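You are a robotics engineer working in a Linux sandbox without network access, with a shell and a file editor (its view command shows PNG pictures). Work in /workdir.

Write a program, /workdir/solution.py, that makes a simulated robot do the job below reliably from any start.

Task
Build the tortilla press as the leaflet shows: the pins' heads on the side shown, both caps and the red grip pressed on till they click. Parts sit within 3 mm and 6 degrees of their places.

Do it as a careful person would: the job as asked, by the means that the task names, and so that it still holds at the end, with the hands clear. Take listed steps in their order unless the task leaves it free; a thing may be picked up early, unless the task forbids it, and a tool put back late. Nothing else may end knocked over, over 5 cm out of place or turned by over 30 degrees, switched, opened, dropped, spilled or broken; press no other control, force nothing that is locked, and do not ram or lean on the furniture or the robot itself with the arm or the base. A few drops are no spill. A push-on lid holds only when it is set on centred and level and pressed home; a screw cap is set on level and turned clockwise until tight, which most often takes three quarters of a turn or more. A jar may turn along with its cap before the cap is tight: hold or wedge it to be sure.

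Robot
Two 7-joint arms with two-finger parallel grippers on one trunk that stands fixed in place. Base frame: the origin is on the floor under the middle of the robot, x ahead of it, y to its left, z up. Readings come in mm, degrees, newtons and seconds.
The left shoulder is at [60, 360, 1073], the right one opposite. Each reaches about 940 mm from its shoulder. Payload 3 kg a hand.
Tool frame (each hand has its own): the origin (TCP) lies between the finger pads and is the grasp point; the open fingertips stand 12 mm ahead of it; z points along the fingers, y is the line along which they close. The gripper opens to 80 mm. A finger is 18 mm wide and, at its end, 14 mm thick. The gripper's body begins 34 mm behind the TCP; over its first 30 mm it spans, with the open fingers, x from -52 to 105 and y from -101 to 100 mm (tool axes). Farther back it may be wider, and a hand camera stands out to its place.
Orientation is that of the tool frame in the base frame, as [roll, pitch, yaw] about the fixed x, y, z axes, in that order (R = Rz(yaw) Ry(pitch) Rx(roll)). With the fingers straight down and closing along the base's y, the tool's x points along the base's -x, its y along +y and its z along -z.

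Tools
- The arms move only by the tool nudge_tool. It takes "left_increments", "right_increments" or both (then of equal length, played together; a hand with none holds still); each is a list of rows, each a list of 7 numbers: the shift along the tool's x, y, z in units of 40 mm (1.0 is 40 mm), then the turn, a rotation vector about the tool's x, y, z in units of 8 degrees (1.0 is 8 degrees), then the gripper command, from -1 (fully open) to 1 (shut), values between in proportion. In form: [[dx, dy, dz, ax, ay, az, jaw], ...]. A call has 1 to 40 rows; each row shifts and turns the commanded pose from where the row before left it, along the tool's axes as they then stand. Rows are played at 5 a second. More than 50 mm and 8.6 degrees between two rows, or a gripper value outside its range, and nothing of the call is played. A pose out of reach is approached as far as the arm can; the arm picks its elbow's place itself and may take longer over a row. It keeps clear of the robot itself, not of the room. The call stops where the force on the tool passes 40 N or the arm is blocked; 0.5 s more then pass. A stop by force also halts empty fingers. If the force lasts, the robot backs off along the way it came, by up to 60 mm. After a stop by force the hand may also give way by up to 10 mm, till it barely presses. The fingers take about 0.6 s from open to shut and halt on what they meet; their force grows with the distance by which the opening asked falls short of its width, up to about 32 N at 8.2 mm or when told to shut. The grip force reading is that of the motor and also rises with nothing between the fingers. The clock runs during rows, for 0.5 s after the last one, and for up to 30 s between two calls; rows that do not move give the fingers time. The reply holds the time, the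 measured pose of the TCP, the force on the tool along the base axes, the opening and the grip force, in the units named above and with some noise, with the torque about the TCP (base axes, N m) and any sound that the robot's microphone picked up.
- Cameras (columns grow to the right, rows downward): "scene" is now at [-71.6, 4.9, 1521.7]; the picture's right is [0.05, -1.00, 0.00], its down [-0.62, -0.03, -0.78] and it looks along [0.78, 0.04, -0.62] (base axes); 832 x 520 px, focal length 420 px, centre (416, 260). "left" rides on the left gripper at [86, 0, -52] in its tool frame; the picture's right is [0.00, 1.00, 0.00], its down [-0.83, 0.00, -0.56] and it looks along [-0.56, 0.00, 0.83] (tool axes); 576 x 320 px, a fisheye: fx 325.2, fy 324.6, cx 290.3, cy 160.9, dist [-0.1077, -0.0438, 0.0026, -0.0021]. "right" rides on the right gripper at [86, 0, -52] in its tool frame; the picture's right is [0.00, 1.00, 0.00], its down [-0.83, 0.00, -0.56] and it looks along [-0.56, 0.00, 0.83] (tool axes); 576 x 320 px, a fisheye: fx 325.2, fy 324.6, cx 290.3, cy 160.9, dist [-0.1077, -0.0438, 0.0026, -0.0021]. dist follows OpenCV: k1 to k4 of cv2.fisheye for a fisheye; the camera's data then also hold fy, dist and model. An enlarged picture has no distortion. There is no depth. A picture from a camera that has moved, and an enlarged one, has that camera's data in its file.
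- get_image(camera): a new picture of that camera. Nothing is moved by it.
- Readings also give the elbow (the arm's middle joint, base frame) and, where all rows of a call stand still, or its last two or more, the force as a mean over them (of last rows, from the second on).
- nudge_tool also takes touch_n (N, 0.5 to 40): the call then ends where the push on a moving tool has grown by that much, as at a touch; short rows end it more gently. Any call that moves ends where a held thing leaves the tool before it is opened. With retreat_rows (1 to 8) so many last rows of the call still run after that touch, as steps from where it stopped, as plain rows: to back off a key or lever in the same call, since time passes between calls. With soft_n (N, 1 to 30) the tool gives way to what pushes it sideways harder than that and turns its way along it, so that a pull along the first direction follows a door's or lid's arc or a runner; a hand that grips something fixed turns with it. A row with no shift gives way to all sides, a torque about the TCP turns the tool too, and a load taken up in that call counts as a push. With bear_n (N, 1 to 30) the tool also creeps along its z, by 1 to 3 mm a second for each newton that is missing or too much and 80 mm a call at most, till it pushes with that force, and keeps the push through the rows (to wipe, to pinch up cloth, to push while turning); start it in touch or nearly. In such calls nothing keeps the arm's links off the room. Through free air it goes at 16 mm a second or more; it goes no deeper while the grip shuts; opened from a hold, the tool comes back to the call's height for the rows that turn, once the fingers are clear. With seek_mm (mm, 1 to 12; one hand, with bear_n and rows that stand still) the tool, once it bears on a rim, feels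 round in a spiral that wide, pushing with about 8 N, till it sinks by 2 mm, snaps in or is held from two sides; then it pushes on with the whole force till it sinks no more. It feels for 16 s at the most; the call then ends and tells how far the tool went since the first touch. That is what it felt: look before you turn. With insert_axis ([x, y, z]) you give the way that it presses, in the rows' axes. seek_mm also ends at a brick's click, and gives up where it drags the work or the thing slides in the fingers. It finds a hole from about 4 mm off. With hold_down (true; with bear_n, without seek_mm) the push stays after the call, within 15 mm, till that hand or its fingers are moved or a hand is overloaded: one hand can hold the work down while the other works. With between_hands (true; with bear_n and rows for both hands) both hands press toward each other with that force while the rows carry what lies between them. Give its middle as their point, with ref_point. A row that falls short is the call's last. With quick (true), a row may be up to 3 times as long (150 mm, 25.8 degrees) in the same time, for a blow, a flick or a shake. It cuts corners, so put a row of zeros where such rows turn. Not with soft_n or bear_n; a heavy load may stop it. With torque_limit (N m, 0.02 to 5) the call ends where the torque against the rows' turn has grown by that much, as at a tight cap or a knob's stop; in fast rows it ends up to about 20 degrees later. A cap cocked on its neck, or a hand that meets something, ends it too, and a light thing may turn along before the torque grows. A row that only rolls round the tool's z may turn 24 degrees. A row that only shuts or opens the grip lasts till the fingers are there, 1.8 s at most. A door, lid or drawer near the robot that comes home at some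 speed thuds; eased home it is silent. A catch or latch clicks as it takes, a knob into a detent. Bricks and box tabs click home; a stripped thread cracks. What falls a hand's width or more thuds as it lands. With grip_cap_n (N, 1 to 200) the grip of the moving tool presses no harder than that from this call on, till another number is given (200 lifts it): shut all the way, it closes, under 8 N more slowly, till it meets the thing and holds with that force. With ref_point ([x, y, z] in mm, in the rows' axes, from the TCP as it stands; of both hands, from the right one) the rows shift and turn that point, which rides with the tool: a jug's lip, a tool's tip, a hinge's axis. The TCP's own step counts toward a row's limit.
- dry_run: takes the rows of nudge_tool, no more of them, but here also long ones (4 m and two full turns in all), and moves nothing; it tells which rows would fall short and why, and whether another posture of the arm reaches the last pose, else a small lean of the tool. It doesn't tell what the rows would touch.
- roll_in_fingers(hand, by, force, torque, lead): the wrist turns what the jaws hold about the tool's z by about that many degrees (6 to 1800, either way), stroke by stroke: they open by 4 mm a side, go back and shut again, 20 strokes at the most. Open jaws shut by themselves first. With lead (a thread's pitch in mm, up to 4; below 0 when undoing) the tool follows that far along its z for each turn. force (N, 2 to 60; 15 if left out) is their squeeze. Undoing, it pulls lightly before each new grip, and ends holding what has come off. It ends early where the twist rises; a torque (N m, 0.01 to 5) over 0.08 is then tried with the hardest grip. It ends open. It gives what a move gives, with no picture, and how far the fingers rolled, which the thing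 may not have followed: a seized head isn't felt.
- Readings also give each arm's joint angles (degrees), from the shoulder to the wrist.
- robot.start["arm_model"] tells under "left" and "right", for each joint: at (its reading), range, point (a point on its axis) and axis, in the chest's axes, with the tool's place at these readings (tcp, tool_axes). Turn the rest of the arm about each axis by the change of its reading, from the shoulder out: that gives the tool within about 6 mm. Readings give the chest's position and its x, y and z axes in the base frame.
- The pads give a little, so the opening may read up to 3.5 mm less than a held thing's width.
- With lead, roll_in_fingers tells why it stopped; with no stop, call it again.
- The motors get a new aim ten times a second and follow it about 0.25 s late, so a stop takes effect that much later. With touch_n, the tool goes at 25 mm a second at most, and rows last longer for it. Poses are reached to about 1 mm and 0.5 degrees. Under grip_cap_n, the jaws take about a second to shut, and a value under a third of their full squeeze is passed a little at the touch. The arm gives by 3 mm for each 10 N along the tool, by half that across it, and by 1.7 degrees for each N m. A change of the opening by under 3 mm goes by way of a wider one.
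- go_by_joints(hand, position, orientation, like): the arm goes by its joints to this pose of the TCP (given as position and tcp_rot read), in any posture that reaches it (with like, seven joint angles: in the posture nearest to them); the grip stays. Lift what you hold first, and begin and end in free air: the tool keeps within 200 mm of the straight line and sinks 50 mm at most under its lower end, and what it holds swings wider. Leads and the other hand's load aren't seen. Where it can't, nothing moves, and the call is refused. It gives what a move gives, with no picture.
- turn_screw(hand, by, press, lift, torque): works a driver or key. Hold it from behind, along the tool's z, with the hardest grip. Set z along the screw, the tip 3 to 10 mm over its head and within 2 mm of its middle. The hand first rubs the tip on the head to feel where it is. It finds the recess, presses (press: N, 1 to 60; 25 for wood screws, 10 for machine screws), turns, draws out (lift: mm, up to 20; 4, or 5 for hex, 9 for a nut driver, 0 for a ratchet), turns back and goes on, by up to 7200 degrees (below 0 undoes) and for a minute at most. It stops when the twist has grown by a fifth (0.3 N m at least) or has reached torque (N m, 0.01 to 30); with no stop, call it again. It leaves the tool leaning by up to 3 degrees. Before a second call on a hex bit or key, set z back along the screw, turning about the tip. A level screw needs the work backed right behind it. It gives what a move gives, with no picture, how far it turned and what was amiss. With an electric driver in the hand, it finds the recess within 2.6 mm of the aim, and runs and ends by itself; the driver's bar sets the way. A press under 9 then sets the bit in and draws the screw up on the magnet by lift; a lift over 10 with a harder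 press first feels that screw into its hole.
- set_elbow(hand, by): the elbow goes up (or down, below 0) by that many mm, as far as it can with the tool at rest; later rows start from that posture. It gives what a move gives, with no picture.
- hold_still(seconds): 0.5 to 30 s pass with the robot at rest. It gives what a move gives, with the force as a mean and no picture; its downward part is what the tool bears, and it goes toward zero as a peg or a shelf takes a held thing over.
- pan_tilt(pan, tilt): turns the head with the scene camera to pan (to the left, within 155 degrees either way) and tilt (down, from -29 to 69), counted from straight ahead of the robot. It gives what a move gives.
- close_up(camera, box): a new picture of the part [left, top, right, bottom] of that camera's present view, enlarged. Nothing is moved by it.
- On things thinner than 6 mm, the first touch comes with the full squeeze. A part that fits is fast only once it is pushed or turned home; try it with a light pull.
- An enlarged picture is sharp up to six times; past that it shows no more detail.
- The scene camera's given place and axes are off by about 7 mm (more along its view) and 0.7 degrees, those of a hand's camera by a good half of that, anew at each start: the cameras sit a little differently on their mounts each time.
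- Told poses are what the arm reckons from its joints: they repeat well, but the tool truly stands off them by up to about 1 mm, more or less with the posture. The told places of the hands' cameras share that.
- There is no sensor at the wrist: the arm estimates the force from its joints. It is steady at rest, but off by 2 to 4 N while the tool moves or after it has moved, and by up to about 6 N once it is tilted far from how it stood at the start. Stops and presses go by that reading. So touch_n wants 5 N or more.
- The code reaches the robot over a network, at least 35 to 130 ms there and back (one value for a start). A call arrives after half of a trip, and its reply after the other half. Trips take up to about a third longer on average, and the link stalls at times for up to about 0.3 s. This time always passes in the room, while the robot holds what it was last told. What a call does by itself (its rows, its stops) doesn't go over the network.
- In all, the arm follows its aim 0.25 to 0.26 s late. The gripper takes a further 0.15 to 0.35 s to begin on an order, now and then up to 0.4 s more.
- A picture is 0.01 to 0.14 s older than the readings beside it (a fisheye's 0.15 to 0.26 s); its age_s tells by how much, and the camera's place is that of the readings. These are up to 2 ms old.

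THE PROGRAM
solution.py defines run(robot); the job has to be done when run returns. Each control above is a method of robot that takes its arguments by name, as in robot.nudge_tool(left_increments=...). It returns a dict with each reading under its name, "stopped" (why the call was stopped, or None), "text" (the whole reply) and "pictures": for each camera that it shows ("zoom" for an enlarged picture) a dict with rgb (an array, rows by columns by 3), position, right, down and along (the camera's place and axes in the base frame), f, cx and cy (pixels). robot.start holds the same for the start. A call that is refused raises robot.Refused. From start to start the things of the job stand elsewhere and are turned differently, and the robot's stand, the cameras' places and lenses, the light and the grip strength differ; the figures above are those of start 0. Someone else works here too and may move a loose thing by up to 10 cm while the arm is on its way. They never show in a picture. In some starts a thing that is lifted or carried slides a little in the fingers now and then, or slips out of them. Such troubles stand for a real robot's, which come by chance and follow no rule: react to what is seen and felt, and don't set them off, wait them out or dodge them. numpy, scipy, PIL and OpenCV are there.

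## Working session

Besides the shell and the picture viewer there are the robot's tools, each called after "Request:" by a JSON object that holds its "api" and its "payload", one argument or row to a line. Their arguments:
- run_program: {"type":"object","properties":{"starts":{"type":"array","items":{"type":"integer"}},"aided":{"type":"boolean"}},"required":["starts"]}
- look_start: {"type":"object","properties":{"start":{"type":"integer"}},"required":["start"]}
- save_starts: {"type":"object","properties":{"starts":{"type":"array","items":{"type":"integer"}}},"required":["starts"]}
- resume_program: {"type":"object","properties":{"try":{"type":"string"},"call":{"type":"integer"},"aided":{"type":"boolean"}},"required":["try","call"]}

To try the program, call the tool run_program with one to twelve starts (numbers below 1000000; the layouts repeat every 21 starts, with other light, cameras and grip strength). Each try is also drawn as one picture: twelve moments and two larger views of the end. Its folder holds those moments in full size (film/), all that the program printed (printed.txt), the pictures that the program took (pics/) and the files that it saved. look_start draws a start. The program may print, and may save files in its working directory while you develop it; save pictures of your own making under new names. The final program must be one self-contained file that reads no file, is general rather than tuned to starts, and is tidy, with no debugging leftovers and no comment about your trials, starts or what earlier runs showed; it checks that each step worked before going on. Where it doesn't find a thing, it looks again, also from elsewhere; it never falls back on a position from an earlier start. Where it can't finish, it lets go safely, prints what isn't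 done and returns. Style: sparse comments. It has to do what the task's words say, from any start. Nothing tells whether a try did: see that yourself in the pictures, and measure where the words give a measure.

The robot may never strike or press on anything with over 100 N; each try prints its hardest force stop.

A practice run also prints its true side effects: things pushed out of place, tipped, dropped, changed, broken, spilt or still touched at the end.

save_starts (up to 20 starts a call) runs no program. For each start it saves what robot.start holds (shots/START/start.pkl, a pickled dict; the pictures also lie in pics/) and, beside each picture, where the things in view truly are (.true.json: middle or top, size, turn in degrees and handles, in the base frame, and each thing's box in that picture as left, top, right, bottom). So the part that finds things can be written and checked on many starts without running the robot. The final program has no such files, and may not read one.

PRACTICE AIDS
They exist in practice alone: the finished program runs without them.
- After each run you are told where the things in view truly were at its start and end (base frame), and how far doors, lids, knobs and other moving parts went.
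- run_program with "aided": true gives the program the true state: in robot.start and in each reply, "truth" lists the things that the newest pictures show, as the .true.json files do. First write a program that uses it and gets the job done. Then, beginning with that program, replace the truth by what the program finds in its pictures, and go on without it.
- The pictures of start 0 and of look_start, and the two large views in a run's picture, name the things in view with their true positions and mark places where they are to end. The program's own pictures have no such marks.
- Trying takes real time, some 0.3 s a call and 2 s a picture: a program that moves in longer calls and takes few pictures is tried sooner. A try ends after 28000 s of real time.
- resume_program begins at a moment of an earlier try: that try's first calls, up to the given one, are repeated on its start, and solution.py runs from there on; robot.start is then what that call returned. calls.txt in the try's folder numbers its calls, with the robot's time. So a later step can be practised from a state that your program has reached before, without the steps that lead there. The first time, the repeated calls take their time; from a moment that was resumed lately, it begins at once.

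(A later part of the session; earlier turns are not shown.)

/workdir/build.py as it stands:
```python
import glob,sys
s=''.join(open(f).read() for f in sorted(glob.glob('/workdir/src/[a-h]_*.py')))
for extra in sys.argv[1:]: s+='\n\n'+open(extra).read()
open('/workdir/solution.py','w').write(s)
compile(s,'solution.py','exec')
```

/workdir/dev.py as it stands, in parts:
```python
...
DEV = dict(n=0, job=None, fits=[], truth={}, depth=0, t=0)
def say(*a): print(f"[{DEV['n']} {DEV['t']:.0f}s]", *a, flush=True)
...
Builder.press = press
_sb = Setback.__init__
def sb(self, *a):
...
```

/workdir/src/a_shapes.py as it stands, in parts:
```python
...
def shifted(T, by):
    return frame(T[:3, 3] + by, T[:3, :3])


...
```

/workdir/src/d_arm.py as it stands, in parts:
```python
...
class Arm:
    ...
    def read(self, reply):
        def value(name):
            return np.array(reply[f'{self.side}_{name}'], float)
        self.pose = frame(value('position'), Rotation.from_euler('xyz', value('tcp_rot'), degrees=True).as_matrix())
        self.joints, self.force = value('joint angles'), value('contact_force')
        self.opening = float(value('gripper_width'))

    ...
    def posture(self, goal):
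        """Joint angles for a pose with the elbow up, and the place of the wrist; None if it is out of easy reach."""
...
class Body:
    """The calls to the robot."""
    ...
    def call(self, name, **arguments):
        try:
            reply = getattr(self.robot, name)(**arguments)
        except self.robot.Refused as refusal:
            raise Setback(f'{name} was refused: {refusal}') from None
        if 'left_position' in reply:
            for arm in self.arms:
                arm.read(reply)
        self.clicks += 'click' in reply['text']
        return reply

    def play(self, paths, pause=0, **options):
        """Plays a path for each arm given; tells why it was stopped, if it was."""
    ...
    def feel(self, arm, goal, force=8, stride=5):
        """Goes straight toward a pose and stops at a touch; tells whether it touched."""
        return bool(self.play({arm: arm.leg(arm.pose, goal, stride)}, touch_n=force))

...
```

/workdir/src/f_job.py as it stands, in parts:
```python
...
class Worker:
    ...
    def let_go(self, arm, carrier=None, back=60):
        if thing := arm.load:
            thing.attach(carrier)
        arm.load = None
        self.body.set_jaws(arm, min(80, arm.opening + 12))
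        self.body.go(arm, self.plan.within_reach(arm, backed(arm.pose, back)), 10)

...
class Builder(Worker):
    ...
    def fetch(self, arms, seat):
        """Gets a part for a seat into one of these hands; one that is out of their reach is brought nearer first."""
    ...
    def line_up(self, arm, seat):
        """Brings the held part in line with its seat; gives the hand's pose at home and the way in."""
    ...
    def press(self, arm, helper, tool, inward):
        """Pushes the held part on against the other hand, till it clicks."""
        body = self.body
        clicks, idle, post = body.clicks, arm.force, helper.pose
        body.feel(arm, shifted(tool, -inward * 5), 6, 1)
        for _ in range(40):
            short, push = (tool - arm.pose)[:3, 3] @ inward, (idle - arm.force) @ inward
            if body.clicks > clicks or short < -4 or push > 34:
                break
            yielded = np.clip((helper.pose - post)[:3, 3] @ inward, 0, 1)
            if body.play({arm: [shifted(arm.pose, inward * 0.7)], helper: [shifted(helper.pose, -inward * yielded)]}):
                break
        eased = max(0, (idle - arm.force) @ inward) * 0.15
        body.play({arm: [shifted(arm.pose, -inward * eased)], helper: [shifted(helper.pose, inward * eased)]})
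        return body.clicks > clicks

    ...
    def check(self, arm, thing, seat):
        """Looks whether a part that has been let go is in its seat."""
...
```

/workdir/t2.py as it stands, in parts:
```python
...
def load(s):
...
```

```bash
cd /workdir && ls runs/012_start10 runs/012_start10/pics | head -60; sed -n 60,140p runs/012_start10/printed.txt | cut -c1-260; sed -n 75,150p runs/012_start10/calls.txt | cut -c1-120
```

```text
runs/012_start10:
calls.txt
ck_low_cap_81.pkl
ck_low_pin_48.pkl
film
film.png
fits.pkl
pics
printed.txt
solution.py

runs/012_start10/pics:
058_zoom.json
058_zoom.png
062_zoom.json
062_zoom.png
075_zoom.json
075_zoom.png
079_zoom.json
079_zoom.png
081_zoom.json
081_zoom.png
091_zoom.json
091_zoom.png
092_zoom.json
092_zoom.png
094_zoom.json
094_zoom.png
095_zoom.json
095_zoom.png
102_zoom.json
102_zoom.png
104_zoom.json
104_zoom.png
107_zoom.json
107_zoom.png
115_zoom.json
115_zoom.png
124_zoom.json
124_zoom.png
126_zoom.json
126_zoom.png
139_zoom.json
139_zoom.png
146_zoom.json
146_zoom.png
147_zoom.json
147_zoom.png
[94 173s]   nudge 15 {'touch_n': 6} r [567.4 -77.6 929.7] F[0.6 1.  0.8] w21.0 
[94 173s] let_go right
[96 177s] pick left cap
[98 185s] inspect left cap 14
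[99 185s]   match cap 0.78 [-0.8 -0.6  0.1] [-0.2  0.2  0.2]
[99 185s]   match cap 0.64 [-0.8 -0.5  0. ] [-0.1  0.1  0.2]
[99 185s]    -> [569.2 -75.6 925.1] 45.2 err [-0.8 -0.6  1.1] yaw 1 tilt 90
[100 187s] inspect left cap 5
[101 187s]   match cap 0.90 [ 0.5  0.5 -0. ] [-0.1  0.1  0. ]
[101 187s]    -> [569.7 -75.1 925.1] 45.2 err [-0.3 -0.1  1.1] yaw 1 tilt 90
[104 192s]   nudge 11 {'touch_n': 8} l [566.3 -78.8 929.6] F[ 1.7 -0.9 -0.4] w38.1 
[107 196s]   nudge 1 {'grip_cap_n': 12} l [566.5 -77.4 929.8] F[ 1.1 -1.1 -0.9] w21.3 
[108 197s]   nudge 3 {'grip_cap_n': 200} l [566.5 -77.4 929.8] F[ 1.1 -1.1 -0.8] w21.0 
[109 199s]    holds cap w 21.0 [-2.8  0.   5.4] joints [ 21.4  30.5  25.9  97.  -29.4  58.4 105.6]
[110 208s] steady right 0
[112 212s]   fit refit base [112] 0.75 moved [ 0.6 -0.1  0.5] [-0.   0.  -0.7]
[115 219s]   nudge 15 {'touch_n': 8} r [522.8 -14.7 984.1] F[ 0.1  0.2 -0.4] w0.0 
[116 223s]   nudge 20 {'touch_n': 6} r [523.3  -5.9 982.8] F[ 1.6 -1.9  0.7] w0.0 stopped in row 18 (right hand): the force on the tool changed by as mu stopped in row 18 (right hand): the force on the tool changed by as much as was asked; the commanded pose n
[117 225s] sight left low cap
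[118 225s]   fit refit base [118] 0.77 moved [-0.2  0.1  0.6] [ 0.  -0.1  0.6]
[119 225s]   fit sight base [119] 0.67 moved [ 1.3  1.7 -0.1] [ 0.  -0.2 -0.3]
[119 225s]   fit look_in_hand cap [118, 119] 0.67 moved [ 0.4 -0.1 -0.4] [ 0.1  0.4 -0. ]
[119 225s]    in base [-27.2   1.3  -0.2] r[ 8.1  0.2 -0.6] err [-0.5  0.9  0.9] yaw 2 tilt 90 | base err [0.1 0.8 0.6] yaw 0 tilt 0
[120 226s] press
[121 230s]   nudge 16 {'touch_n': 6} l [528.1 111.4 982.3] F[ 0.7  0.7 -0.6] w21.0 
[122 230s]   nudge 1  l [528.3 110.8 982.5] F[ 0.8  0.3 -0.8] w21.0 r [523.5  -5.9 982.7] F[ 1.  -1.5  0.1] w0.0 
[123 231s]   nudge 1  l [528.3 110.8 982.4] F[ 0.7  0.1 -0.5] w21.0 r [523.4  -5.9 982.8] F[ 0.8 -1.5  0.2] w0.0 
[124 232s]   nudge 1  l [528.4 109.6 982.1] F[ 1.   0.4 -0.5] w21.0 r [523.4  -5.9 982.8] F[ 0.5 -1.1  0.1] w0.0 
[125 232s]   nudge 1  l [527.9 108.7 982.3] F[ 1.1  0.3 -1.3] w21.0 r [523.6  -5.9 982.7] F[ 0.6 -1.2 -0.4] w0.0 
[126 233s]   nudge 1  l [527.9 108.8 982.5] F[ 1.1  0.2 -1.1] w21.0 r [523.5  -5.9 982.8] F[ 0.3 -1.2  0.1] w0.0 
[127 234s]   nudge 1  l [528.1 108.2 982.5] F[ 0.7  2.1 -0.9] w21.0 r [523.5  -6.3 982.7] F[ 0.2 -2.2  0.3] w0.0 
[128 235s]   nudge 1  l [527.  107.3 982.8] F[ 0.8  2.3 -0.6] w21.0 r [523.4  -6.1 982.9] F[ 0.5 -3.3 -0.3] w0.0  heard: snap
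[129 235s]   nudge 1  l [527.2 107.2 982.8] F[ 0.5  3.3 -0.2] w21.0 r [523.5  -6.2 982.8] F[ 0.5 -3.5 -0.7] w0.0 
[130 236s]   nudge 1  l [527.6 106.6 982.6] F[ 0.2  5.3 -0.1] w21.0 r [523.9  -6.8 982.7] F[ 0.  -5.5 -1. ] w0.0 
[131 237s]   nudge 1  l [527.8 107.  982.6] F[ 0.8  6.3 -0.7] w21.0 r [524.2  -6.2 982.8] F[ 0.1 -7.2 -1.3] w0.0 
[132 238s]   nudge 1  l [527.7 106.6 982.6] F[ 0.8  8.  -0.7] w21.0 r [524.3  -6.5 982.8] F[-0.1 -8.6 -1.2] w0.0 
[133 238s]   nudge 1  l [527.5 106.4 982.9] F[ 1.3  8.1 -1.9] w21.0 r [524.3  -6.7 982.7] F[-0.5 -8.8 -1. ] w0.0 
[134 239s]   nudge 1  l [527.7 106.4 982.7] F[ 0.8 11.1 -0.4] w21.0 r [524.5  -6.6 982.7] F[ -1.1 -11.3  -1.3] w0.0 
[135 240s]   nudge 1  l [527.6 106.5 982.7] F[ 0.4 12.7 -0.2] w21.0 r [524.5  -6.6 982.7] F[ -2.2 -13.9  -0.9] w0.0 
[136 241s]   nudge 1  l [528.  106.3 982.9] F[ 0.2 13.4 -1. ] w21.0 r [524.6  -6.5 982.7] F[ -2.3 -15.9  -1.1] w0.0 
[137 241s]   nudge 1  l [528.3 105.4 982.6] F[-0.3 14.5 -0.5] w21.0 r [524.6  -6.5 982.8] F[ -2.2 -15.7  -0.9] w0.0 
[138 242s]   nudge 1  l [527.8 105.1 983.1] F[ 0.8 15.1 -0.8] w21.0 r [524.7  -6.  982.7] F[ -2.8 -17.1  -0.8] w0.0 
[139 243s]   nudge 1  l [527.8 105.1 983.1] F[ 0.8 15.1 -0.9] w21.0 r [524.7  -6.  982.7] F[ -2.9 -17.2  -1.1] w0.0 
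[140 244s]   nudge 1  l [528.2 104.3 982.9] F[ 1.2 15.7 -1. ] w21.3 r [524.7  -5.9 982.7] F[ -2.5 -16.4  -1.1] w0.0 
[141 244s]   nudge 1  l [528.  104.1 983.1] F[ 1.2 15.6 -0.9] w21.0 r [524.7  -5.9 982.7] F[ -2.8 -16.9  -0.7] w0.0 
[142 245s]   nudge 1  l [528.3 103.4 983.3] F[ 0.2 16.8 -0.8] w21.0 r [524.6  -5.9 982.6] F[ -2.6 -17.2  -0.8] w0.0 
[143 249s]   nudge 1  l [528.3 103.4 983.3] F[ 1.4 19.1  0.8] w21.0 r [524.6  -5.8 982.6] F[ -2.5 -17.9  -1.4] w0.0 
[144 250s]   nudge 1  l [528.3 103.4 983.2] F[ 1.1 21.4 -0.9] w21.0 r [524.6  -5.8 982.7] F[ -2.7 -17.3  -1.3] w0.0 
[145 252s]   nudge 1  l [528.3 103.4 983.2] F[ 1.  21.3 -0.7] w21.0 r [524.7  -5.8 982.7] F[ -2.6 -17.2  -1.2] w0.0 
[146 254s]   nudge 1  l [528.3 103.3 983.2] F[ 0.5 23.7 -0.2] w21.0 r [524.7  -5.9 982.7] F[ -2.6 -17.5  -1.2] w0.0 
[147 257s]   nudge 1  l [528.1 102.9 983.4] F[-0.5 25.2 -0.1] w21.0 r [524.7  -6.3 982.9] F[ -2.1 -18.2  -2. ] w0.0 
[148 257s]   nudge 1  l [528.  102.9 983.4] F[ 2.8 15.5 -2. ] w21.0 r [524.4  -6.5 983.1] F[ 0.6 -8.6 -1.4] w0.0 
[149 260s]   nudge 10  l [528.1 116.9 983.6] F[ 1.2 -2.1 -0.9] w21.0  heard: pop
[149 260s] SETBACK the cap did not click
Traceback (most recent call last):
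  File "solution.py", line 1650, in run
    try: J.build()
         ~~~~~~~^^
  File "solution.py", line 1537, in build
    self.step(seat)
    ~~~~~~~~~^^^^^^
  File "solution.py", line 1639, in step
    return _step(self, seat)
  File "solution.py", line 1531, in step
    return self.fit_cap(seat)
           ~~~~~~~~~~~~^^^^^^
  File "solution.py", line 1498, in fit_cap
    raise Setback('the cap did not click')
<run_path>.Setback: the cap did not click

[149 260s] END ['plate', 'low pin'] cpu 3
75 128.4 s close_up
76 128.5 s close_up
77 137.2 s nudge_tool
78 141.1 s nudge_tool
79 142.7 s nudge_tool
80 145.2 s nudge_tool
81 145.2 s close_up
82 151.4 s nudge_tool
83 151.5 s close_up
84 153.6 s nudge_tool
85 153.6 s close_up
86 155.2 s nudge_tool
87 156.1 s nudge_tool
88 158.9 s nudge_tool
89 160.4 s nudge_tool
90 161.5 s nudge_tool
91 163.5 s nudge_tool
92 163.5 s close_up
93 169.7 s nudge_tool
94 173.2 s nudge_tool
95 174.8 s nudge_tool
96 176.7 s nudge_tool
97 180.3 s nudge_tool
98 185.1 s nudge_tool
99 185.1 s close_up
100 187.2 s nudge_tool
101 187.2 s close_up
102 188.9 s nudge_tool
103 189.8 s nudge_tool
104 192.5 s nudge_tool
105 193.5 s nudge_tool
106 194.4 s nudge_tool
107 196.1 s nudge_tool
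108 197.3 s nudge_tool
109 199.2 s nudge_tool
110 207.6 s nudge_tool
111 211.8 s nudge_tool
112 211.8 s close_up
113 213.8 s nudge_tool
114 215.8 s nudge_tool
115 219.3 s nudge_tool
116 223.4 s nudge_tool
117 224.6 s nudge_tool
118 224.6 s close_up
119 224.7 s close_up
120 225.8 s nudge_tool
121 229.5 s nudge_tool
122 230.3 s nudge_tool
123 231.0 s nudge_tool
124 231.7 s nudge_tool
125 232.5 s nudge_tool
126 233.2 s nudge_tool
127 233.9 s nudge_tool
128 234.7 s nudge_tool
129 235.4 s nudge_tool
130 236.2 s nudge_tool
131 236.9 s nudge_tool
132 237.6 s nudge_tool
133 238.4 s nudge_tool
134 239.1 s nudge_tool
135 239.8 s nudge_tool
136 240.6 s nudge_tool
137 241.3 s nudge_tool
138 242.1 s nudge_tool
139 242.8 s nudge_tool
140 243.5 s nudge_tool
141 244.3 s nudge_tool
142 245.0 s nudge_tool
143 248.8 s nudge_tool
144 249.5 s nudge_tool
145 252.2 s nudge_tool
146 254.5 s nudge_tool
147 256.6 s nudge_tool
148 257.3 s nudge_tool
149 259.9 s nudge_tool
```

```bash
cd /workdir && python3 - <<'E'
import re
p='src/d_arm.py'; s=open(p).read()
s=s.replace("""        self.clicks += 'click' in reply['text']
""","""        heard = reply['text'].partition('heard:')[2].partition('\\n')[0]
        self.clicks += ('snap' in heard or 'click' in heard) - ('pop' in heard)
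""")
open(p,'w').write(s)
p='src/f_job.py'; s=open(p).read()
s=s.replace("""        body.feel(arm, shifted(tool, -inward * 5), 6, 1)
        for _ in range(40):""","""        body.feel(arm, shifted(tool, -inward * 3), 6, 1.2)
        body.feel(arm, shifted(tool, inward), 7, 0.5)
        for _ in range(24):""")
open(p,'w').write(s)
E
grep -h "heard" -r runs/*/printed.txt | sed 's/.*heard/heard/' | sort | uniq -c
printf '/workdir/runs/012_start10/ck_low_cap_81.pkl\n\n' > dev.cfg; python3 build.py dev.py; sed -n 78,84p runs/012_start10/calls.txt; sed -n 1,45p runs/012_start10/printed.txt | cut -c1-200
```

```text
      1 heard: pop
      1 heard: snap
78 141.1 s nudge_tool
79 142.7 s nudge_tool
80 145.2 s nudge_tool
81 145.2 s close_up
82 151.4 s nudge_tool
83 151.5 s close_up
84 153.6 s nudge_tool
[48 77s]    hold_still
[48 77s] STEP low pin cpu 0
[48 77s] slide_base 0 59.28535503174723
[49 80s] inspect left base 10
[50 80s]   match base 0.86 [0.8 0.1 0.2] [-0.1  0.1 -0.2]
[50 80s]    -> [760.1  12.8 915.1] -1.1 err [0.4 0.8 0.1] yaw -0 tilt 0
[52 85s]   nudge 12 {'touch_n': 8} l [651.4  15.6 979.6] F[ 0.6 -0.7  0.3] w80.1 
[53 87s]   nudge 1 {'grip_cap_n': 12} l [651.5  15.  979.7] F[ 0.7 -0.9 -0.4] w66.1 
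[54 88s]   nudge 3 {'grip_cap_n': 200} l [651.5  15.  979.7] F[ 0.7 -0.5 -0.3] w66.1 
[55 92s]   nudge 18  l [525.1  59.1 979.8] F[12.  -3.5 -0.3] w66.1 
[55 92s] let_go left
[57 96s] locate_base left 25
[58 99s] inspect left base 25 0.7
[59 99s]   match base 0.77 [ 0.3 -1.2 -0.6] [ 0.   0.3 -0.8]
[59 99s]    -> [635.1  56.1 914.5] -1.6 err [-0.7  0.1 -0.5] yaw 0 tilt 0
[59 99s] pick right pin
[61 107s] inspect right pin 14
[62 107s]   match pin 0.77 [ 2.7 -2.3 -0. ] [-1.3 -2.4 -1.9]
[62 107s]    -> [ 777.8 -321.3  930.2] 51.9 err [-0.4 -1.5  0.2] yaw -0 tilt 90
[63 109s] inspect right pin 5
[64 109s]   match pin 0.85 [0.3 0.1 0.5] [ 0.1 -0.1 -0. ]
[64 109s]    -> [ 778.1 -321.2  930.7] 51.9 err [-0.1 -1.5  0.7] yaw -0 tilt 90
[67 115s]   nudge 11 {'touch_n': 8} r [ 751.4 -355.2  935.2] F[-0.4  1.  -0.1] w33.3 
[68 116s]   nudge 1 {'grip_cap_n': 12} r [ 751.8 -355.3  936. ] F[-0.4  2.1  0.6] w21.3 
[69 117s]   nudge 3 {'grip_cap_n': 200} r [ 751.8 -355.2  934.8] F[0.  1.4 0.9] w21.0 
[70 119s]    holds pin w 21.0 [-41.3   0.   12.7] joints [  3.2  28.3  -5.2  98.   16.   47.9 -63.2]
[70 119s] insert right low pin
[71 127s] sight right low pin
[72 127s]   fit refit base [72] 0.78 moved [0.2 3.6 0.6] [-0.  -0.1 -0. ]
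[73 127s]   fit sight base [73] 0.79 moved [ 4.3  1.2 -0.2] [ 0.2 -0.2 -0.2]
[73 127s]   fit look_in_hand pin [72, 73] 0.80 moved [-0.6  0.3  0.6] [-0.2  0.  -0.4]
[73 127s]    in base [-96.2   2.4  -1.6] r[-8.6  0.   0.8] err [ 0.3 -0.3  0.7] yaw 0 tilt 90 | base err [-0.4  3.8  0.1] yaw 0 tilt 0
[74 128s] sight right low pin
[75 128s]   fit refit base [75] 0.83 moved [ 0.2 -0.5 -0. ] [-0. -0.  0.]
[76 128s]   fit sight base [76] 0.80 moved [ 3.7  1.3 -0.2] [ 0.2 -0.2 -0.2]
[76 128s]   fit look_in_hand pin [75, 76] 0.87 moved [ 0.3 -0.  -0.2] [ 0.2  0.  -0. ]
[76 128s]    in base [-83.7   0.1   0.6] r[-8.2 -0.2 -0.1] err [ 0.1 -0.4 -0.1] yaw -2 tilt 90 | base err [-0.3  3.3  0.1] yaw 0 tilt 0
[77 137s]   nudge 40 {'touch_n': 8} r [524.5 -10.4 983.1] F[-2.3 -1.4 -1.4] w21.0 
[78 141s]   nudge 17 {'touch_n': 8} r [525.2  12.6 983.2] F[ 0.9 -1.3  0. ] w21.0 
[78 141s] let_go right base 70
[80 145s] check right pin low pin
[81 145s]   fit refit base [81] 0.75 moved [ 0.1 -2.5 -0.6] [ 0. -0. -0.]
[81 145s]   fit refit pin [81] 0.98 moved [-0.7 -0.2 -1.1] [ 0.  -6.8 -0.3]
[81 145s]    error [1.5 0.4] [-0.2 -1.5  0.3] err [-0.5 -1.5  0.8] yaw -0 tilt 90 | base err [-0.2  0.8 -0.5] yaw 0 tilt 0
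[81 145s] STEP low cap cpu 2
```

Request:
{"api": "resume_program", "payload": {
  "try": "012_start10",
  "call": 81,
  "aided": true
}}

```text
start 10: the program ran to its end; ended at 515 s after 176 calls; force stops 0; side effects: press grip is still touched; picture: runs/013_start10/film.png
truly, at the start (base frame, mm): press base middle [760.0, 12.0, 970.0], turned -1.0 degrees; top plate middle [642.0, 262.0, 940.0], turned 11.0 degrees; pressure block middle [595.0, 560.0, 930.0], turned 10.0 degrees; press lever middle [738.0, -133.0, 926.0], turned 179.0 degrees; pivot pin middle [734.0, -286.0, 930.0], turned 52.0 degrees; pivot pin middle [778.0, -320.0, 930.0], turned 52.0 degrees; lever grip middle [586.0, -199.0, 929.0], turned -167.0 degrees; pin cap middle [622.0, -255.0, 924.0], turned -34.0 degrees; pin cap middle [561.0, -321.0, 924.0], turned 13.0 degrees; pin rest middle [748.0, -314.0, 923.0], turned -128.0 degrees; tortilla press leaflet middle [879.0, 360.0, 1048.0], turned -90.0 degrees
truly, at the end (base frame, mm): press base middle [636.0, 56.0, 970.0], turned -2.0 degrees; top plate middle [619.0, 56.0, 973.0], turned -3.0 degrees; pressure block middle [690.0, 52.0, 983.0], turned 178.0 degrees; press lever middle [625.0, 56.0, 1009.0], turned -3.0 degrees; pivot pin middle [741.0, 49.0, 1008.0], turned -3.0 degrees; pivot pin middle [527.0, 56.0, 977.0], turned -2.0 degrees; lever grip middle [423.0, 61.0, 1008.0], turned -123.0 degrees; pin cap middle [743.0, 96.0, 1008.0], turned -3.0 degrees; pin cap middle [529.0, 102.0, 977.0], turned -2.0 degrees; wrap drawer middle [685.0, -124.0, 756.0], slid to 0.0 (shut 0.0, open 357.0); tortilla press leaflet middle [879.0, 360.0, 1048.0], turned -90.0 degrees; pin rest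 middle [748.0, -314.0, 923.0], turned -128.0 degrees
truly, parts that move: wrap drawer slides from 0 (shut) to 357 (open) mm: 0 at the start, 0 to 0 on the way, 0 at the end; baking tool drawer slides from 0 (shut) to 357 (open) mm: 0 at the start, 0 to 0 on the way, 0 at the end
-0.1] r[ 8.1 -0.1 -0.1] err [ 0.  -1.1  0.5] yaw 3 tilt 90 | base err [ 0.4 -1.5 -0.2] yaw -0 tilt 0
[235 455s] press
[236 459s]   nudge 15 {'touch_n': 6} l [ 743.1  101.5 1012.6] F[ 1.4 -0.3 -1.9] w21.0 
[237 462s]   nudge 12 {'touch_n': 7} l [ 742.5   98.6 1012.8] F[-0.9  6.1 -0.1] w21.0  heard: snap
[238 462s]   nudge 1  l [ 742.5   98.6 1012.8] F[ 0.4  3.6 -0.5] w21.0 r [ 736.1  -13.7 1015.7] F[-1.4 -0.8  0. ] w0.0 
[239 465s] let_go left base 70
[242 473s] check left cap high cap
[243 473s]   fit refit base [243] 0.84 moved [-0.8  1.3  0.5] [ 0.2 -0.1  0.7]
[243 473s]   fit refit cap [243] 0.85 moved [-0.3  1.1  0.7] [0.5 0.  0.2]
[243 473s]    error [1.  0.6] [ 0.8 -0.5 -0.3] err [-0.3 -0.3  1.1] yaw 1 tilt 90 | base err [-0.5 -0.3  0.3] yaw 0 tilt 0
[243 473s] STEP grip cpu 7
[243 473s] pick right grip
[245 484s] inspect right grip 14
[246 484s]   match grip 0.79 [0.  0.7 0.8] [-0.   0.  -0.5]
[246 484s]   match grip 0.67 [0.  0.7 0.9] [ 0.1  0.1 -0.5]
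[246 484s]    -> [ 586.2 -199.7  929.1] 12.7 err [ 0.2 -0.7  0.1] yaw -0 tilt 90
[247 486s] inspect right grip 5
[248 486s]   match grip 0.82 [-0.  -0.1  0.3] [-0.1  0.1 -0. ]
[248 486s]    -> [ 586.2 -199.8  929.4] 12.6 err [ 0.2 -0.8  0.4] yaw -0 tilt 90
[251 491s]   nudge 11 {'touch_n': 8} r [ 581.4 -200.4  932. ] F[0.2 0.  1.5] w43.7 
[252 494s]   nudge 1 {'grip_cap_n': 12} r [ 581.4 -200.5  931.8] F[0.1 0.1 1.8] w27.7 
[253 495s]   nudge 3 {'grip_cap_n': 200} r [ 581.5 -200.4  932.2] F[ 0.6 -0.3  2.2] w27.4 
[254 497s]    holds grip w 27.4 [-4.7  0.   2.8] joints [ -0.5   8.8  17.7 126.5  -3.6  45.5   7. ]
[255 504s] steady left 50
[257 515s]   nudge 6  l [ 677.8   53.7 1070.6] F[ 0.1 -0.6 -0.7] w79.8  left hand out of reach, approached as far as the arm can: row 4 (row 4: joint 1 at its end (1 is at the shoulder); short by 8.0 mm and 0.0 degrees)
[257 515s] SETBACK the left hand did not get to its place (None)
teady
    self.travel(arm, backed(self.base.pose @ hold, 60))
    ~~~~~~~~~~~^^^^^^^^^^^^^^^^^^^^^^^^^^^^^^^^^^^^^^^^
  File "solution.py", line 1161, in travel
    self.body.follow(arm, self.plan.way(arm, goal, 22 if arm.load else 36))
    ~~~~~~~~~~~~~~~~^^^^^^^^^^^^^^^^^^^^^^^^^^^^^^^^^^^^^^^^^^^^^^^^^^^^^^^
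  File "solution.py", line 810, in follow
    raise Setback(f'the {arm.side} hand did not get to its place ({stopped})')
<run_path>.Setback: the left hand did not get to its place (None)

[257 515s] END ['plate', 'low pin', 'low cap', 'block', 'lever', 'high pin', 'high cap'] cpu 7
```

View /workdir/runs/013_start10/film.png

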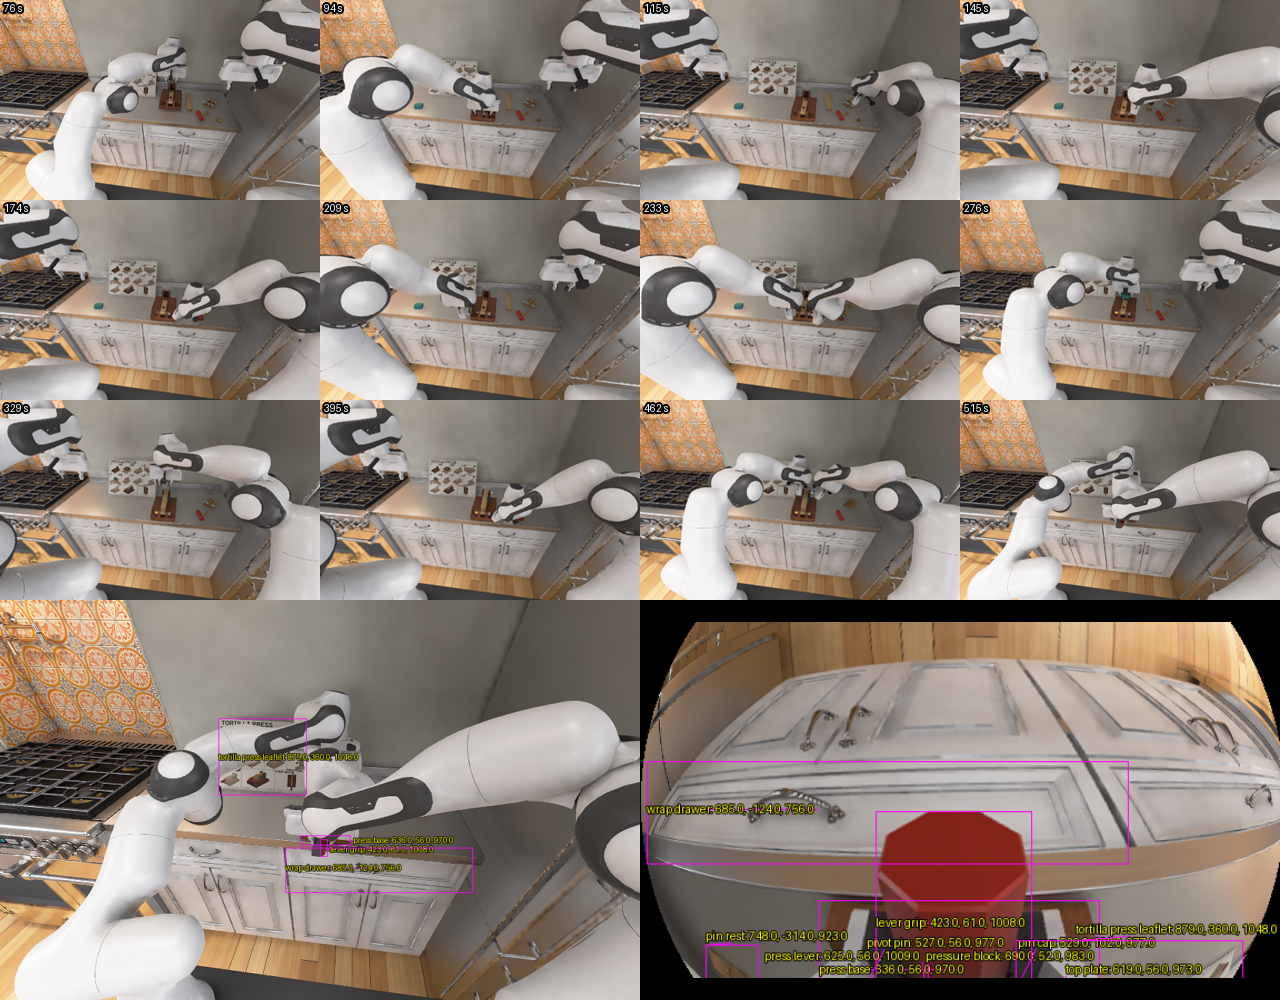

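```bash
cd /workdir; grep -v "match\|grip_cap_n': 12" runs/013_start10/printed.txt | sed -n 22,150p | cut -c1-190; ls runs/013_start10
```

```text
[110 200s]    holds cap w 21.0 [-3.3 -0.   5.4] joints [ 21.3  30.5  26.   97.1 -29.5  58.5 105.4]
[111 209s] steady right 0
[113 213s]   fit refit base [113] 0.77 moved [0.7 0.1 0.5] [-0.  -0.  -0.7]
[117 221s]   nudge 15 {'touch_n': 8} r [523.2 -15.1 983.7] F[ 0.  -2.5  1.5] w0.0 
[118 226s]   nudge 21 {'touch_n': 6} r [523.3  -5.9 984. ] F[-0.4 -1.1  1.4] w0.0 stopped in row 18 (right hand): the force on the tool changed by as mu stopped in row 18 (right hand): the f
[119 227s] sight left low cap
[120 227s]   fit refit base [120] 0.82 moved [-0.6  0.   0.4] [ 0.  -0.1  0.7]
[121 227s]   fit sight base [121] 0.68 moved [ 1.6  1.4 -0.1] [ 0.  -0.1 -0.3]
[121 227s]   fit look_in_hand cap [120, 121] 0.71 moved [-0.1 -0.1 -0.5] [-0.3  0.3  0.1]
[121 227s]    in base [-27.1   1.    0.1] r[ 8.7  0.  -0.6] err [-0.2  0.8  1. ] yaw 2 tilt 90 | base err [-0.3  0.9  0.4] yaw 0 tilt 0
[124 230s] press
[125 233s]   nudge 15 {'touch_n': 6} l [527.7 111.9 981.5] F[0.9 0.3 1.3] w21.0 
[126 236s]   nudge 12 {'touch_n': 7} l [528.  108.5 981.6] F[0.3 2.9 0.5] w21.0 
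[127 237s]   nudge 1  l [528.  107.5 982.1] F[2.2 3.3 1.9] w21.0 r [523.5  -6.4 984.1] F[-0.9 -3.6 -0.5] w0.0  heard: snap
[128 238s]   nudge 1  l [527.9 107.7 982. ] F[0.5 1.7 1.5] w21.0 r [523.3  -6.2 984.2] F[-0.1 -3.6 -0.7] w0.0 
[129 240s] let_go left base 70
[132 248s] check left cap low cap
[133 248s]   fit refit base [133] 0.81 moved [ 0.6 -0.5 -0.5] [0.1 0.1 0. ]
[133 248s]   fit refit cap [133] 0.96 moved [ 0.5  0.2 -0.4] [ 0.6  0.3 -0.1]
[133 248s]    error [0.3 0.4] [0.2 0.3 0.1] err [-0.3  1.3  0.6] yaw 0 tilt 90 | base err [ 0.3  0.3 -0.2] yaw 0 tilt 0
[133 248s] STEP block cpu 2
[133 248s] pick left block
[134 252s] inspect left block 14
[135 252s]    -> [595.3 559.6 930.5] 10.5 err [ 0.3 -0.4  0.5] yaw 0 tilt 0
[136 255s] inspect left block 5
[137 255s]    -> [595.3 559.5 930.3] 10.6 err [ 0.3 -0.5  0.3] yaw 1 tilt 0
[140 260s]   nudge 11 {'touch_n': 8} l [595.1 559.  932. ] F[ 1.  -1.5  0.5] w72.0 
[142 263s]   nudge 3 {'grip_cap_n': 200} l [595.1 559.  931.9] F[ 0.9 -1.6  0.3] w55.7 
[143 264s]    holds block w 55.7 [-0.3 -0.   1.6] joints [-12.4  12.3  -8.2 121.1   2.3  46.6 -11.3]
[143 264s] insert left block
[145 276s] sight left block
[146 276s]   fit refit base [146] 0.85 moved [-0.9 -1.1  1. ] [-0.1 -0.1  0.1]
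[146 276s]   fit refit plate [146] 0.92 moved [ 1.6  0.1 -0.7] [-0.  -0.  -0.1]
[147 276s]   fit sight base [147] 0.72 moved [-0.1  1.3 -0.1] [ 0. -0. -0.]
[147 276s]   fit look_in_hand block [146, 147] 0.91 moved [-0.1 -0.3 -0.2] [0.2 0.3 0.1]
[147 276s]    in base [-0.2 -0.5 25.9] r[ -0.1  -0.2 179.3] err [-0.1  0.4  0.6] yaw -0 tilt 1 | base err [-0.8 -0.7  0.9] yaw 0 tilt 0
[151 282s]   nudge 16 {'touch_n': 8} l [690.5  51.9 985.2] F[ 0.2 -0.7  1.5] w55.7 
[151 282s] let_go left base 70
[153 287s] check left block block
[154 287s]   fit refit base [154] 0.88 moved [ 0.8  0.  -0.6] [-0.1 -0.3  0.1]
[154 287s]   fit refit block [154] 0.87 moved [ 0.3  0.  -0.2] [-0.2 -0.3  0.2]
[154 287s]    error [2.1 0.3] [ 0.8 -1.9  0.2] err [0.4 0.2 0.6] yaw 0 tilt 0 | base err [-0.2 -0.6  0.3] yaw 1 tilt 0
[154 287s] STEP lever cpu 2
[154 287s] pick right lever
[156 297s] inspect right lever 14
[157 297s]    -> [ 737.4 -133.4  926.6] -1.0 err [-0.6 -0.4  0.6] yaw -0 tilt 90
[158 299s] inspect right lever 5
[159 299s]    -> [ 738.5 -133.4  926.3] -1.1 err [ 0.5 -0.4  0.3] yaw -0 tilt 90
[162 306s]   nudge 11 {'touch_n': 8} r [ 733.2 -134.   937.1] F[-0.7 -0.5  1.1] w47.9 
[164 308s]   nudge 3 {'grip_cap_n': 200} r [ 733.3 -134.2  937.2] F[0.1 0.3 0.3] w31.9 
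[165 310s]    holds lever w 31.9 [-5.2  0.  10.9] joints [ 8.3 35.6 13.2 84.8 -9.  60.7 24.7]
[165 310s] insert right lever
[166 317s] sight right lever
[167 317s]   fit refit base [167] 0.76 moved [-1.   0.1  0.1] [ 0.   0.  -0.3]
[168 317s]   fit sight base [168] 0.70 moved [ 0.5  0.8 -0. ] [-0.1 -0.1 -0.1]
[168 317s]   fit look_in_hand lever [167, 168] 0.80 moved [ 0.7  0.  -0.1] [-0.2  0.  -0. ]
[168 317s]    in base [ 0.3 -0.6 42.3] r[0.1 0.  0.2] err [0.1 0.3 0.5] yaw -9 tilt 91 | base err [-1.1 -0.5  0.3] yaw 0 tilt 0
[170 324s]   nudge 26 {'touch_n': 8} r [ 619.6   55.6 1020.2] F[0.9 0.8 3.1] w31.9 
[170 324s] let_go right base 130
[172 329s] check right lever lever
[173 329s]   fit refit base [173] 0.91 moved [ 1.1  0.2 -1.1] [ 0.   0.1 -0. ]
[173 329s]   fit refit lever [173] 0.71 moved [-0.1  0.3  0.7] [0.  0.4 0.1]
[173 329s]    error [2.3 0.5] [-1.2 -0.2  1.9] err [ 0.1 -0.2  1.1] yaw 1 tilt 90 | base err [ 0.1 -0.4 -0.8] yaw 0 tilt 0
[173 329s] STEP high pin cpu 3
[173 329s] pick right pin
[174 333s] inspect right pin 14
[175 333s]    -> [ 734.  -286.5  930.2] 51.9 err [-0.2 -0.8  0.2] yaw 34 tilt 90
[176 335s] inspect right pin 5
[177 335s]    -> [ 734.  -286.2  930.5] 52.0 err [-0.2 -0.5  0.5] yaw 34 tilt 90
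[180 340s]   nudge 11 {'touch_n': 8} r [ 707.1 -320.4  935.8] F[2.2 0.5 0. ] w33.6 
[182 343s]   nudge 3 {'grip_cap_n': 200} r [ 707.1 -320.3  935.9] F[1.7 0.6 0.2] w21.0 
[183 345s]    holds pin w 21.0 [-41.3   0.2  14.4] joints [-13.3  21.4  16.3 110.6   4.9  40.9 -53.8]
[183 345s] insert right high pin
[184 352s] sight right high pin
[185 352s]   fit refit base [185] 0.66 moved [-0.7  3.8  0.2] [ 0.  -0.   0.2]
[186 352s]   fit sight base [186] 0.76 moved [ 3.9  0.8 -0.1] [-0.  -0.1 -0.1]
[186 352s]   fit look_in_hand pin [185, 186] 0.70 moved [ 0.1 -0.4  0.5] [0.1 0.5 0.5]
[186 352s]    in base [-95.4  -0.7  -1.6] r[-7.2  0.6 -0.4] err [-0.4 -1.   0.1] yaw -1 tilt 90 | base err [-0.5  3.4 -0.6] yaw 0 tilt 0
[188 361s]   nudge 40 {'touch_n': 8} r [ 736.9  -17.2 1015.1] F[ 1.7 -1.1 -0.5] w21.0 
[189 365s]   nudge 17 {'touch_n': 8} r [ 737.8    6.1 1015.4] F[ 1.8 -2.2 -0.1] w21.0 
[189 365s] let_go right base 70
[191 369s] check right pin high pin
[192 369s]   fit refit base [192] 0.82 moved [ 0.1 -3.3  0.2] [ 0.   0.1 -0.3]
[192 369s]   fit refit pin [192] 0.97 moved [ 0.2 -0.4 -1.3] [ 0.2 -7.3 -0.2]
[192 369s]    error [1.  0.1] [-0.6 -0.8 -0.1] err [-0.  -1.2  0.7] yaw 0 tilt 90 | base err [-0.4  0.1 -0.4] yaw 0 tilt 0
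[192 369s] STEP high cap cpu 4
[192 369s] pick right cap
[193 374s] inspect right cap 14
[194 374s]    -> [ 621.7 -255.7  925.1] -122.5 err [-0.3 -0.7  1.1] yaw 1 tilt 90
[195 376s] inspect right cap 5
[196 376s]    -> [ 621.8 -255.6  925. ] -122.6 err [-0.2 -0.6  1. ] yaw 1 tilt 90
[199 382s]   nudge 11 {'touch_n': 8} r [ 623.7 -253.9  929.3] F[-0.1 -0.7  0.6] w38.1 
[202 386s]   nudge 3 {'grip_cap_n': 200} r [ 622.5 -254.2  929.8] F[ 0.1 -0.3  1.4] w21.0 
[203 388s]    holds cap w 21.0 [2.5 0.  4.4] joints [ -8.7  10.5  18.1 127.1  10.3  35.3 -56.9]
[203 388s] put_down right
[204 388s]   fit look_in_hand cap [204] 0.97 moved [ 0.2 -0.   0. ] [-0.2  0.1 -0.1]
[206 395s]   nudge 15 {'touch_n': 6} r [546.4 -73.5 929.9] F[-1.4  0.4  5.2] w21.0 
[206 395s] let_go right
[208 399s] pick left cap
[210 408s] inspect left cap 14
[211 408s]    -> [546.9 -74.2 925.3] -134.5 err [ 1.9 -0.2  1.3] yaw 1 tilt 90
[212 410s] inspect left cap 5
[213 410s]    -> [545.4 -74.2 925.4] -134.4 err [ 0.4 -0.2  1.4] yaw 2 tilt 90
[217 416s]   nudge 11 {'touch_n': 8} l [546.6 -72.2 928.2] F[ 1.5 -0.7 -0.4] w38.4 
[220 420s]   nudge 3 {'grip_cap_n': 200} l [547.5 -72.  929.1] F[ 1.  -0.3 -1.1] w21.0 
[221 422s]    holds cap w 21.0 [-3.   0.   3.7] joints [ 23.6  26.4  20.1 101.9 -10.7  53.7 -86.5]
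[222 430s] steady right 0
[224 434s]   fit refit base [224] 0.76 moved [-0.3 -1.7  0.3] [-0.   0.  -0.5]
[228 443s]   nudge 15 {'touch_n': 8} r [ 735.2  -25.7 1014.5] F[-0.4  0.1  0. ] w0.0 
[229 448s]   nudge 20 {'touch_n': 6} r [ 736.6  -12.9 1015.4] F[ 0.1 -2.8  0.8] w0.0 
[230 452s] sight left high cap
[231 452s]   fit refit base [231] 0.73 moved [ 1.1  0.1 -0.2] [-0.  -0.   0.2]
[232 452s]   fit sight base [232] 0.76 moved [-0.5  1.2 -0.1] [-0.  -0.3 -0.7]
[232 452s]   fit look_in_hand cap [231, 232] 0.83 moved [-0.9  0.1  0.8] [ 0.1 -0.   0. ]
[232 452s]    in base [-25.   -0.3  -0.1] r[ 8.1 -0.1 -0.1] err [ 0.  -1.1  0.5] yaw 3 tilt 90 | base err [ 0.4 -1.5 -0.2] yaw -0 tilt 0
[235 455s] press
[236 459s]   nudge 15 {'touch_n': 6} l [ 743.1  101.5 1012.6] F[ 1.4 -0.3 -1.9] w21.0 
[237 462s]   nudge 12 {'touch_n': 7} l [ 742.5   98.6 1012.8] F[-0.9  6.1 -0.1] w21.0  heard: snap
[238 462s]   nudge 1  l [ 742.5   98.6 1012.8] F[ 0.4  3.6 -0.5] w21.0 r [ 736.1  -13.7 1015.7] F[-1.4 -0.8  0. ] w0.0 
[239 465s] let_go left base 70
[242 473s] check left cap high cap
[243 473s]   fit refit base [243] 0.84 moved [-0.8  1.3  0.5] [ 0.2 -0.1  0.7]
[243 473s]   fit refit cap [243] 0.85 moved [-0.3  1.1  0.7] [0.5 0.  0.2]
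[243 473s]    error [1.  0.6] [ 0.8 -0.5 -0.3] err [-0.3 -0.3  1.1] yaw 1 tilt 90 | base err [-0.5 -0.3  0.3] yaw 0 tilt 0
[243 473s] STEP grip cpu 7
[243 473s] pick right grip
[245 484s] inspect right grip 14
[246 484s]    -> [ 586.2 -199.7  929.1] 12.7 err [ 0.2 -0.7  0.1] yaw -0 tilt 90
[247 486s] inspect right grip 5
calls.txt
ck_block_133.pkl
ck_grip_243.pkl
ck_high_cap_192.pkl
ck_high_pin_173.pkl
ck_lever_154.pkl
ck_low_cap_82.pkl
film
film.png
fits.pkl
pics
printed.txt
solution.py
```

```bash
cd /workdir && python3 - <<'E'
import pickle, numpy as np
S=pickle.load(open('runs/013_start10/ck_grip_243.pkl','rb'))
for s in ('left','right'): print(S['start']['arm_model'][s]['range'])
E
cat > hook.py <<'E'
def fit_grip(self):
    right, body = self.right, self.body
    grip = self.fetch([right], 'grip').load
    tool, inward = self.line_up(right, 'grip')
    DEV['loud'] = 1
    body.feel(right, shifted(tool, -inward * 6), 6, 1.2)
    for i in range(26):
        body.play({right: [shifted(right.pose, inward * 0.7)]})
        say('short', (tool - right.pose)[:3, 3] @ inward, 'clicks', body.clicks)
        if body.clicks: break
    DEV['loud'] = 0
    self.let_go(right, self.base, 70)
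    self.check(right, grip, 'grip')
Builder.fit_grip = fit_grip
E
python3 - <<'E'
p='/workdir/dev.py'; s=open(p).read()
s=s.replace("""_sb = Setback""","""_follow = Body.follow
def follow(self, arm, path):
    try: return _follow(self, arm, path)
    finally:
        q = arm.posture(path[-1])
        if q is None or abs(q[0] - arm.joints).max() > 40: say('   DRIFT', arm.side, arm.joints, 'planned', q and q[0])
Body.follow = follow
_sb = Setback""")
open(p,'w').write(s)
E
printf '/workdir/runs/013_start10/ck_grip_243.pkl\n\n' > dev.cfg; python3 build.py dev.py; sed -n 241,245p runs/013_start10/calls.txt; head -3 runs/013_start10/calls.txt
```

```text
[[-164.0, 164.0], [-99.0, 99.0], [-164.0, 164.0], [6.0, 174.0], [-164.0, 164.0], [-33.0, 179.0], [-209.0, 119.0]]
[[-164.0, 164.0], [-99.0, 99.0], [-164.0, 164.0], [6.0, 174.0], [-164.0, 164.0], [-33.0, 179.0], [-209.0, 119.0]]
241 469.3 s nudge_tool
242 473.3 s nudge_tool
243 473.3 s close_up
244 480.8 s nudge_tool
245 483.9 s nudge_tool
1 3.0 s nudge_tool
2 4.0 s pan_tilt
3 4.1 s close_up
```

Request:
{"api": "resume_program", "payload": {
  "try": "013_start10",
  "call": 243,
  "aided": true
}}

```text
start 10: the program ran to its end; ended at 534 s after 47 calls; force stops 0; side effects: none; picture: runs/014_start10/film.png
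truly, at the start (base frame, mm): press base middle [760.0, 12.0, 970.0], turned -1.0 degrees; top plate middle [642.0, 262.0, 940.0], turned 11.0 degrees; pressure block middle [595.0, 560.0, 930.0], turned 10.0 degrees; press lever middle [738.0, -133.0, 926.0], turned 179.0 degrees; pivot pin middle [734.0, -286.0, 930.0], turned 52.0 degrees; pivot pin middle [778.0, -320.0, 930.0], turned 52.0 degrees; lever grip middle [586.0, -199.0, 929.0], turned -167.0 degrees; pin cap middle [622.0, -255.0, 924.0], turned -34.0 degrees; pin cap middle [561.0, -321.0, 924.0], turned 13.0 degrees; pin rest middle [748.0, -314.0, 923.0], turned -128.0 degrees; tortilla press leaflet middle [879.0, 360.0, 1048.0], turned -90.0 degrees
truly, at the end (base frame, mm): press base middle [636.0, 56.0, 970.0], turned -2.0 degrees; top plate middle [619.0, 56.0, 973.0], turned -3.0 degrees; pressure block middle [690.0, 52.0, 983.0], turned 178.0 degrees; press lever middle [626.0, 56.0, 1009.0], turned -3.0 degrees; pivot pin middle [742.0, 49.0, 1008.0], turned -2.0 degrees; pivot pin middle [527.0, 56.0, 977.0], turned -2.0 degrees; lever grip middle [476.0, 60.0, 1007.0], turned -172.0 degrees; pin cap middle [743.0, 96.0, 1008.0], turned -2.0 degrees; pin cap middle [529.0, 103.0, 977.0], turned -2.0 degrees; wrap drawer middle [685.0, -124.0, 756.0], slid to 0.0 (shut 0.0, open 357.0)
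truly, parts that move: wrap drawer slides from 0 (shut) to 357 (open) mm: 0 at the start, 0 to 0 on the way, 0 at the end; baking tool drawer slides from 0 (shut) to 357 (open) mm: 0 at the start, 0 to 0 on the way, 0 at the end
8 clicks 0
[274 520s]   nudge 1  r [ 460.9   60.1 1014.2] F[ 0.7 -1.4 -0.1] w27.4 
[274 520s] short 16.667415497190543 clicks 0
[275 520s]   nudge 1  r [ 462.    60.1 1014.9] F[-0.1 -0.3  0. ] w27.4 
[275 520s] short 15.571214678128719 clicks 0
[276 521s]   nudge 1  r [ 462.8   59.5 1014.3] F[-0.2  0.3  0.5] w27.4 
[276 521s] short 14.754951465586917 clicks 0
[277 522s]   nudge 1  r [ 463.5   60.1 1014.2] F[-1.1  1.2  0.8] w27.4 
[277 522s] short 14.06810322806239 clicks 0
[278 523s]   nudge 1  r [ 463.5   60.1 1014.1] F[-1.1  1.7  1.1] w27.4 
[278 523s] short 14.067602054079957 clicks 0
[279 523s]   nudge 1  r [ 464.6   60.1 1014.9] F[0.1 1.2 0.1] w27.4 
[279 523s] short 12.971902409000561 clicks 0
[280 524s]   nudge 1  r [ 465.3   60.  1014.4] F[-0.1  1.5  0.1] w27.4 
[280 524s] short 12.26733706770903 clicks 0
[281 525s]   nudge 1  r [ 466.7   59.2 1014.3] F[1. 1. 0.] w27.4 
[281 525s] short 10.849249172821619 clicks 0
[282 526s]   nudge 1  r [ 466.7   59.3 1014.3] F[ 1.1  0.8 -0.4] w27.4 
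[282 526s] short 10.851493802512659 clicks 0
[283 526s]   nudge 1  r [ 467.7   59.5 1014.2] F[ 0.2  0.3 -1.2] w27.4 
[283 526s] short 9.855746399786101 clicks 0
[284 527s]   nudge 1  r [ 468.7   59.4 1014.3] F[ 1.1 -0.5 -1.6] w27.4 
[284 527s] short 8.854267455951286 clicks 0
[285 528s]   nudge 1  r [ 468.7   59.5 1014.3] F[ 1.9 -0.5 -1.4] w27.4 
[285 528s] short 8.856512085642326 clicks 0
[286 528s]   nudge 1  r [ 469.7   59.6 1014.1] F[ 1.5 -0.5 -0.8] w27.4 
[286 528s] short 7.858018879242296 clicks 0
[287 529s]   nudge 1  r [ 470.7   59.5 1014.8] F[ 0.6 -0.4 -0.3] w27.4 
[287 529s] short 6.859546979302073 clicks 0
[287 529s] let_go right base 70
[289 534s] check right grip grip
[290 534s]   fit refit base [290] 0.82 moved [ 0.6 -0.5  0.6] [-0.  -0.  -0.4]
[290 534s]   fit refit grip [290] 0.89 moved [ 0.1 -0.  -3.8] [ 0.5 -1.9 -0.1]
[290 534s] SETBACK the grip is not in its place
~~~^^
  File "solution.py", line 1539, in build
    self.step(seat)
    ~~~~~~~~~^^^^^^
  File "solution.py", line 1648, in step
    return _step(self, seat)
  File "solution.py", line 1531, in step
    return self.fit_grip()
           ~~~~~~~~~~~~~^^
  File "<string>", line 13, in fit_grip
  File "solution.py", line 1603, in g
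    r = f(self, *a, **k)
  File "solution.py", line 1453, in check
    raise Setback(f'the {seat} is not in its place')
<run_path>.Setback: the grip is not in its place

[290 534s] END ['plate', 'low pin', 'low cap', 'block', 'lever', 'high pin', 'high cap'] cpu 1
```

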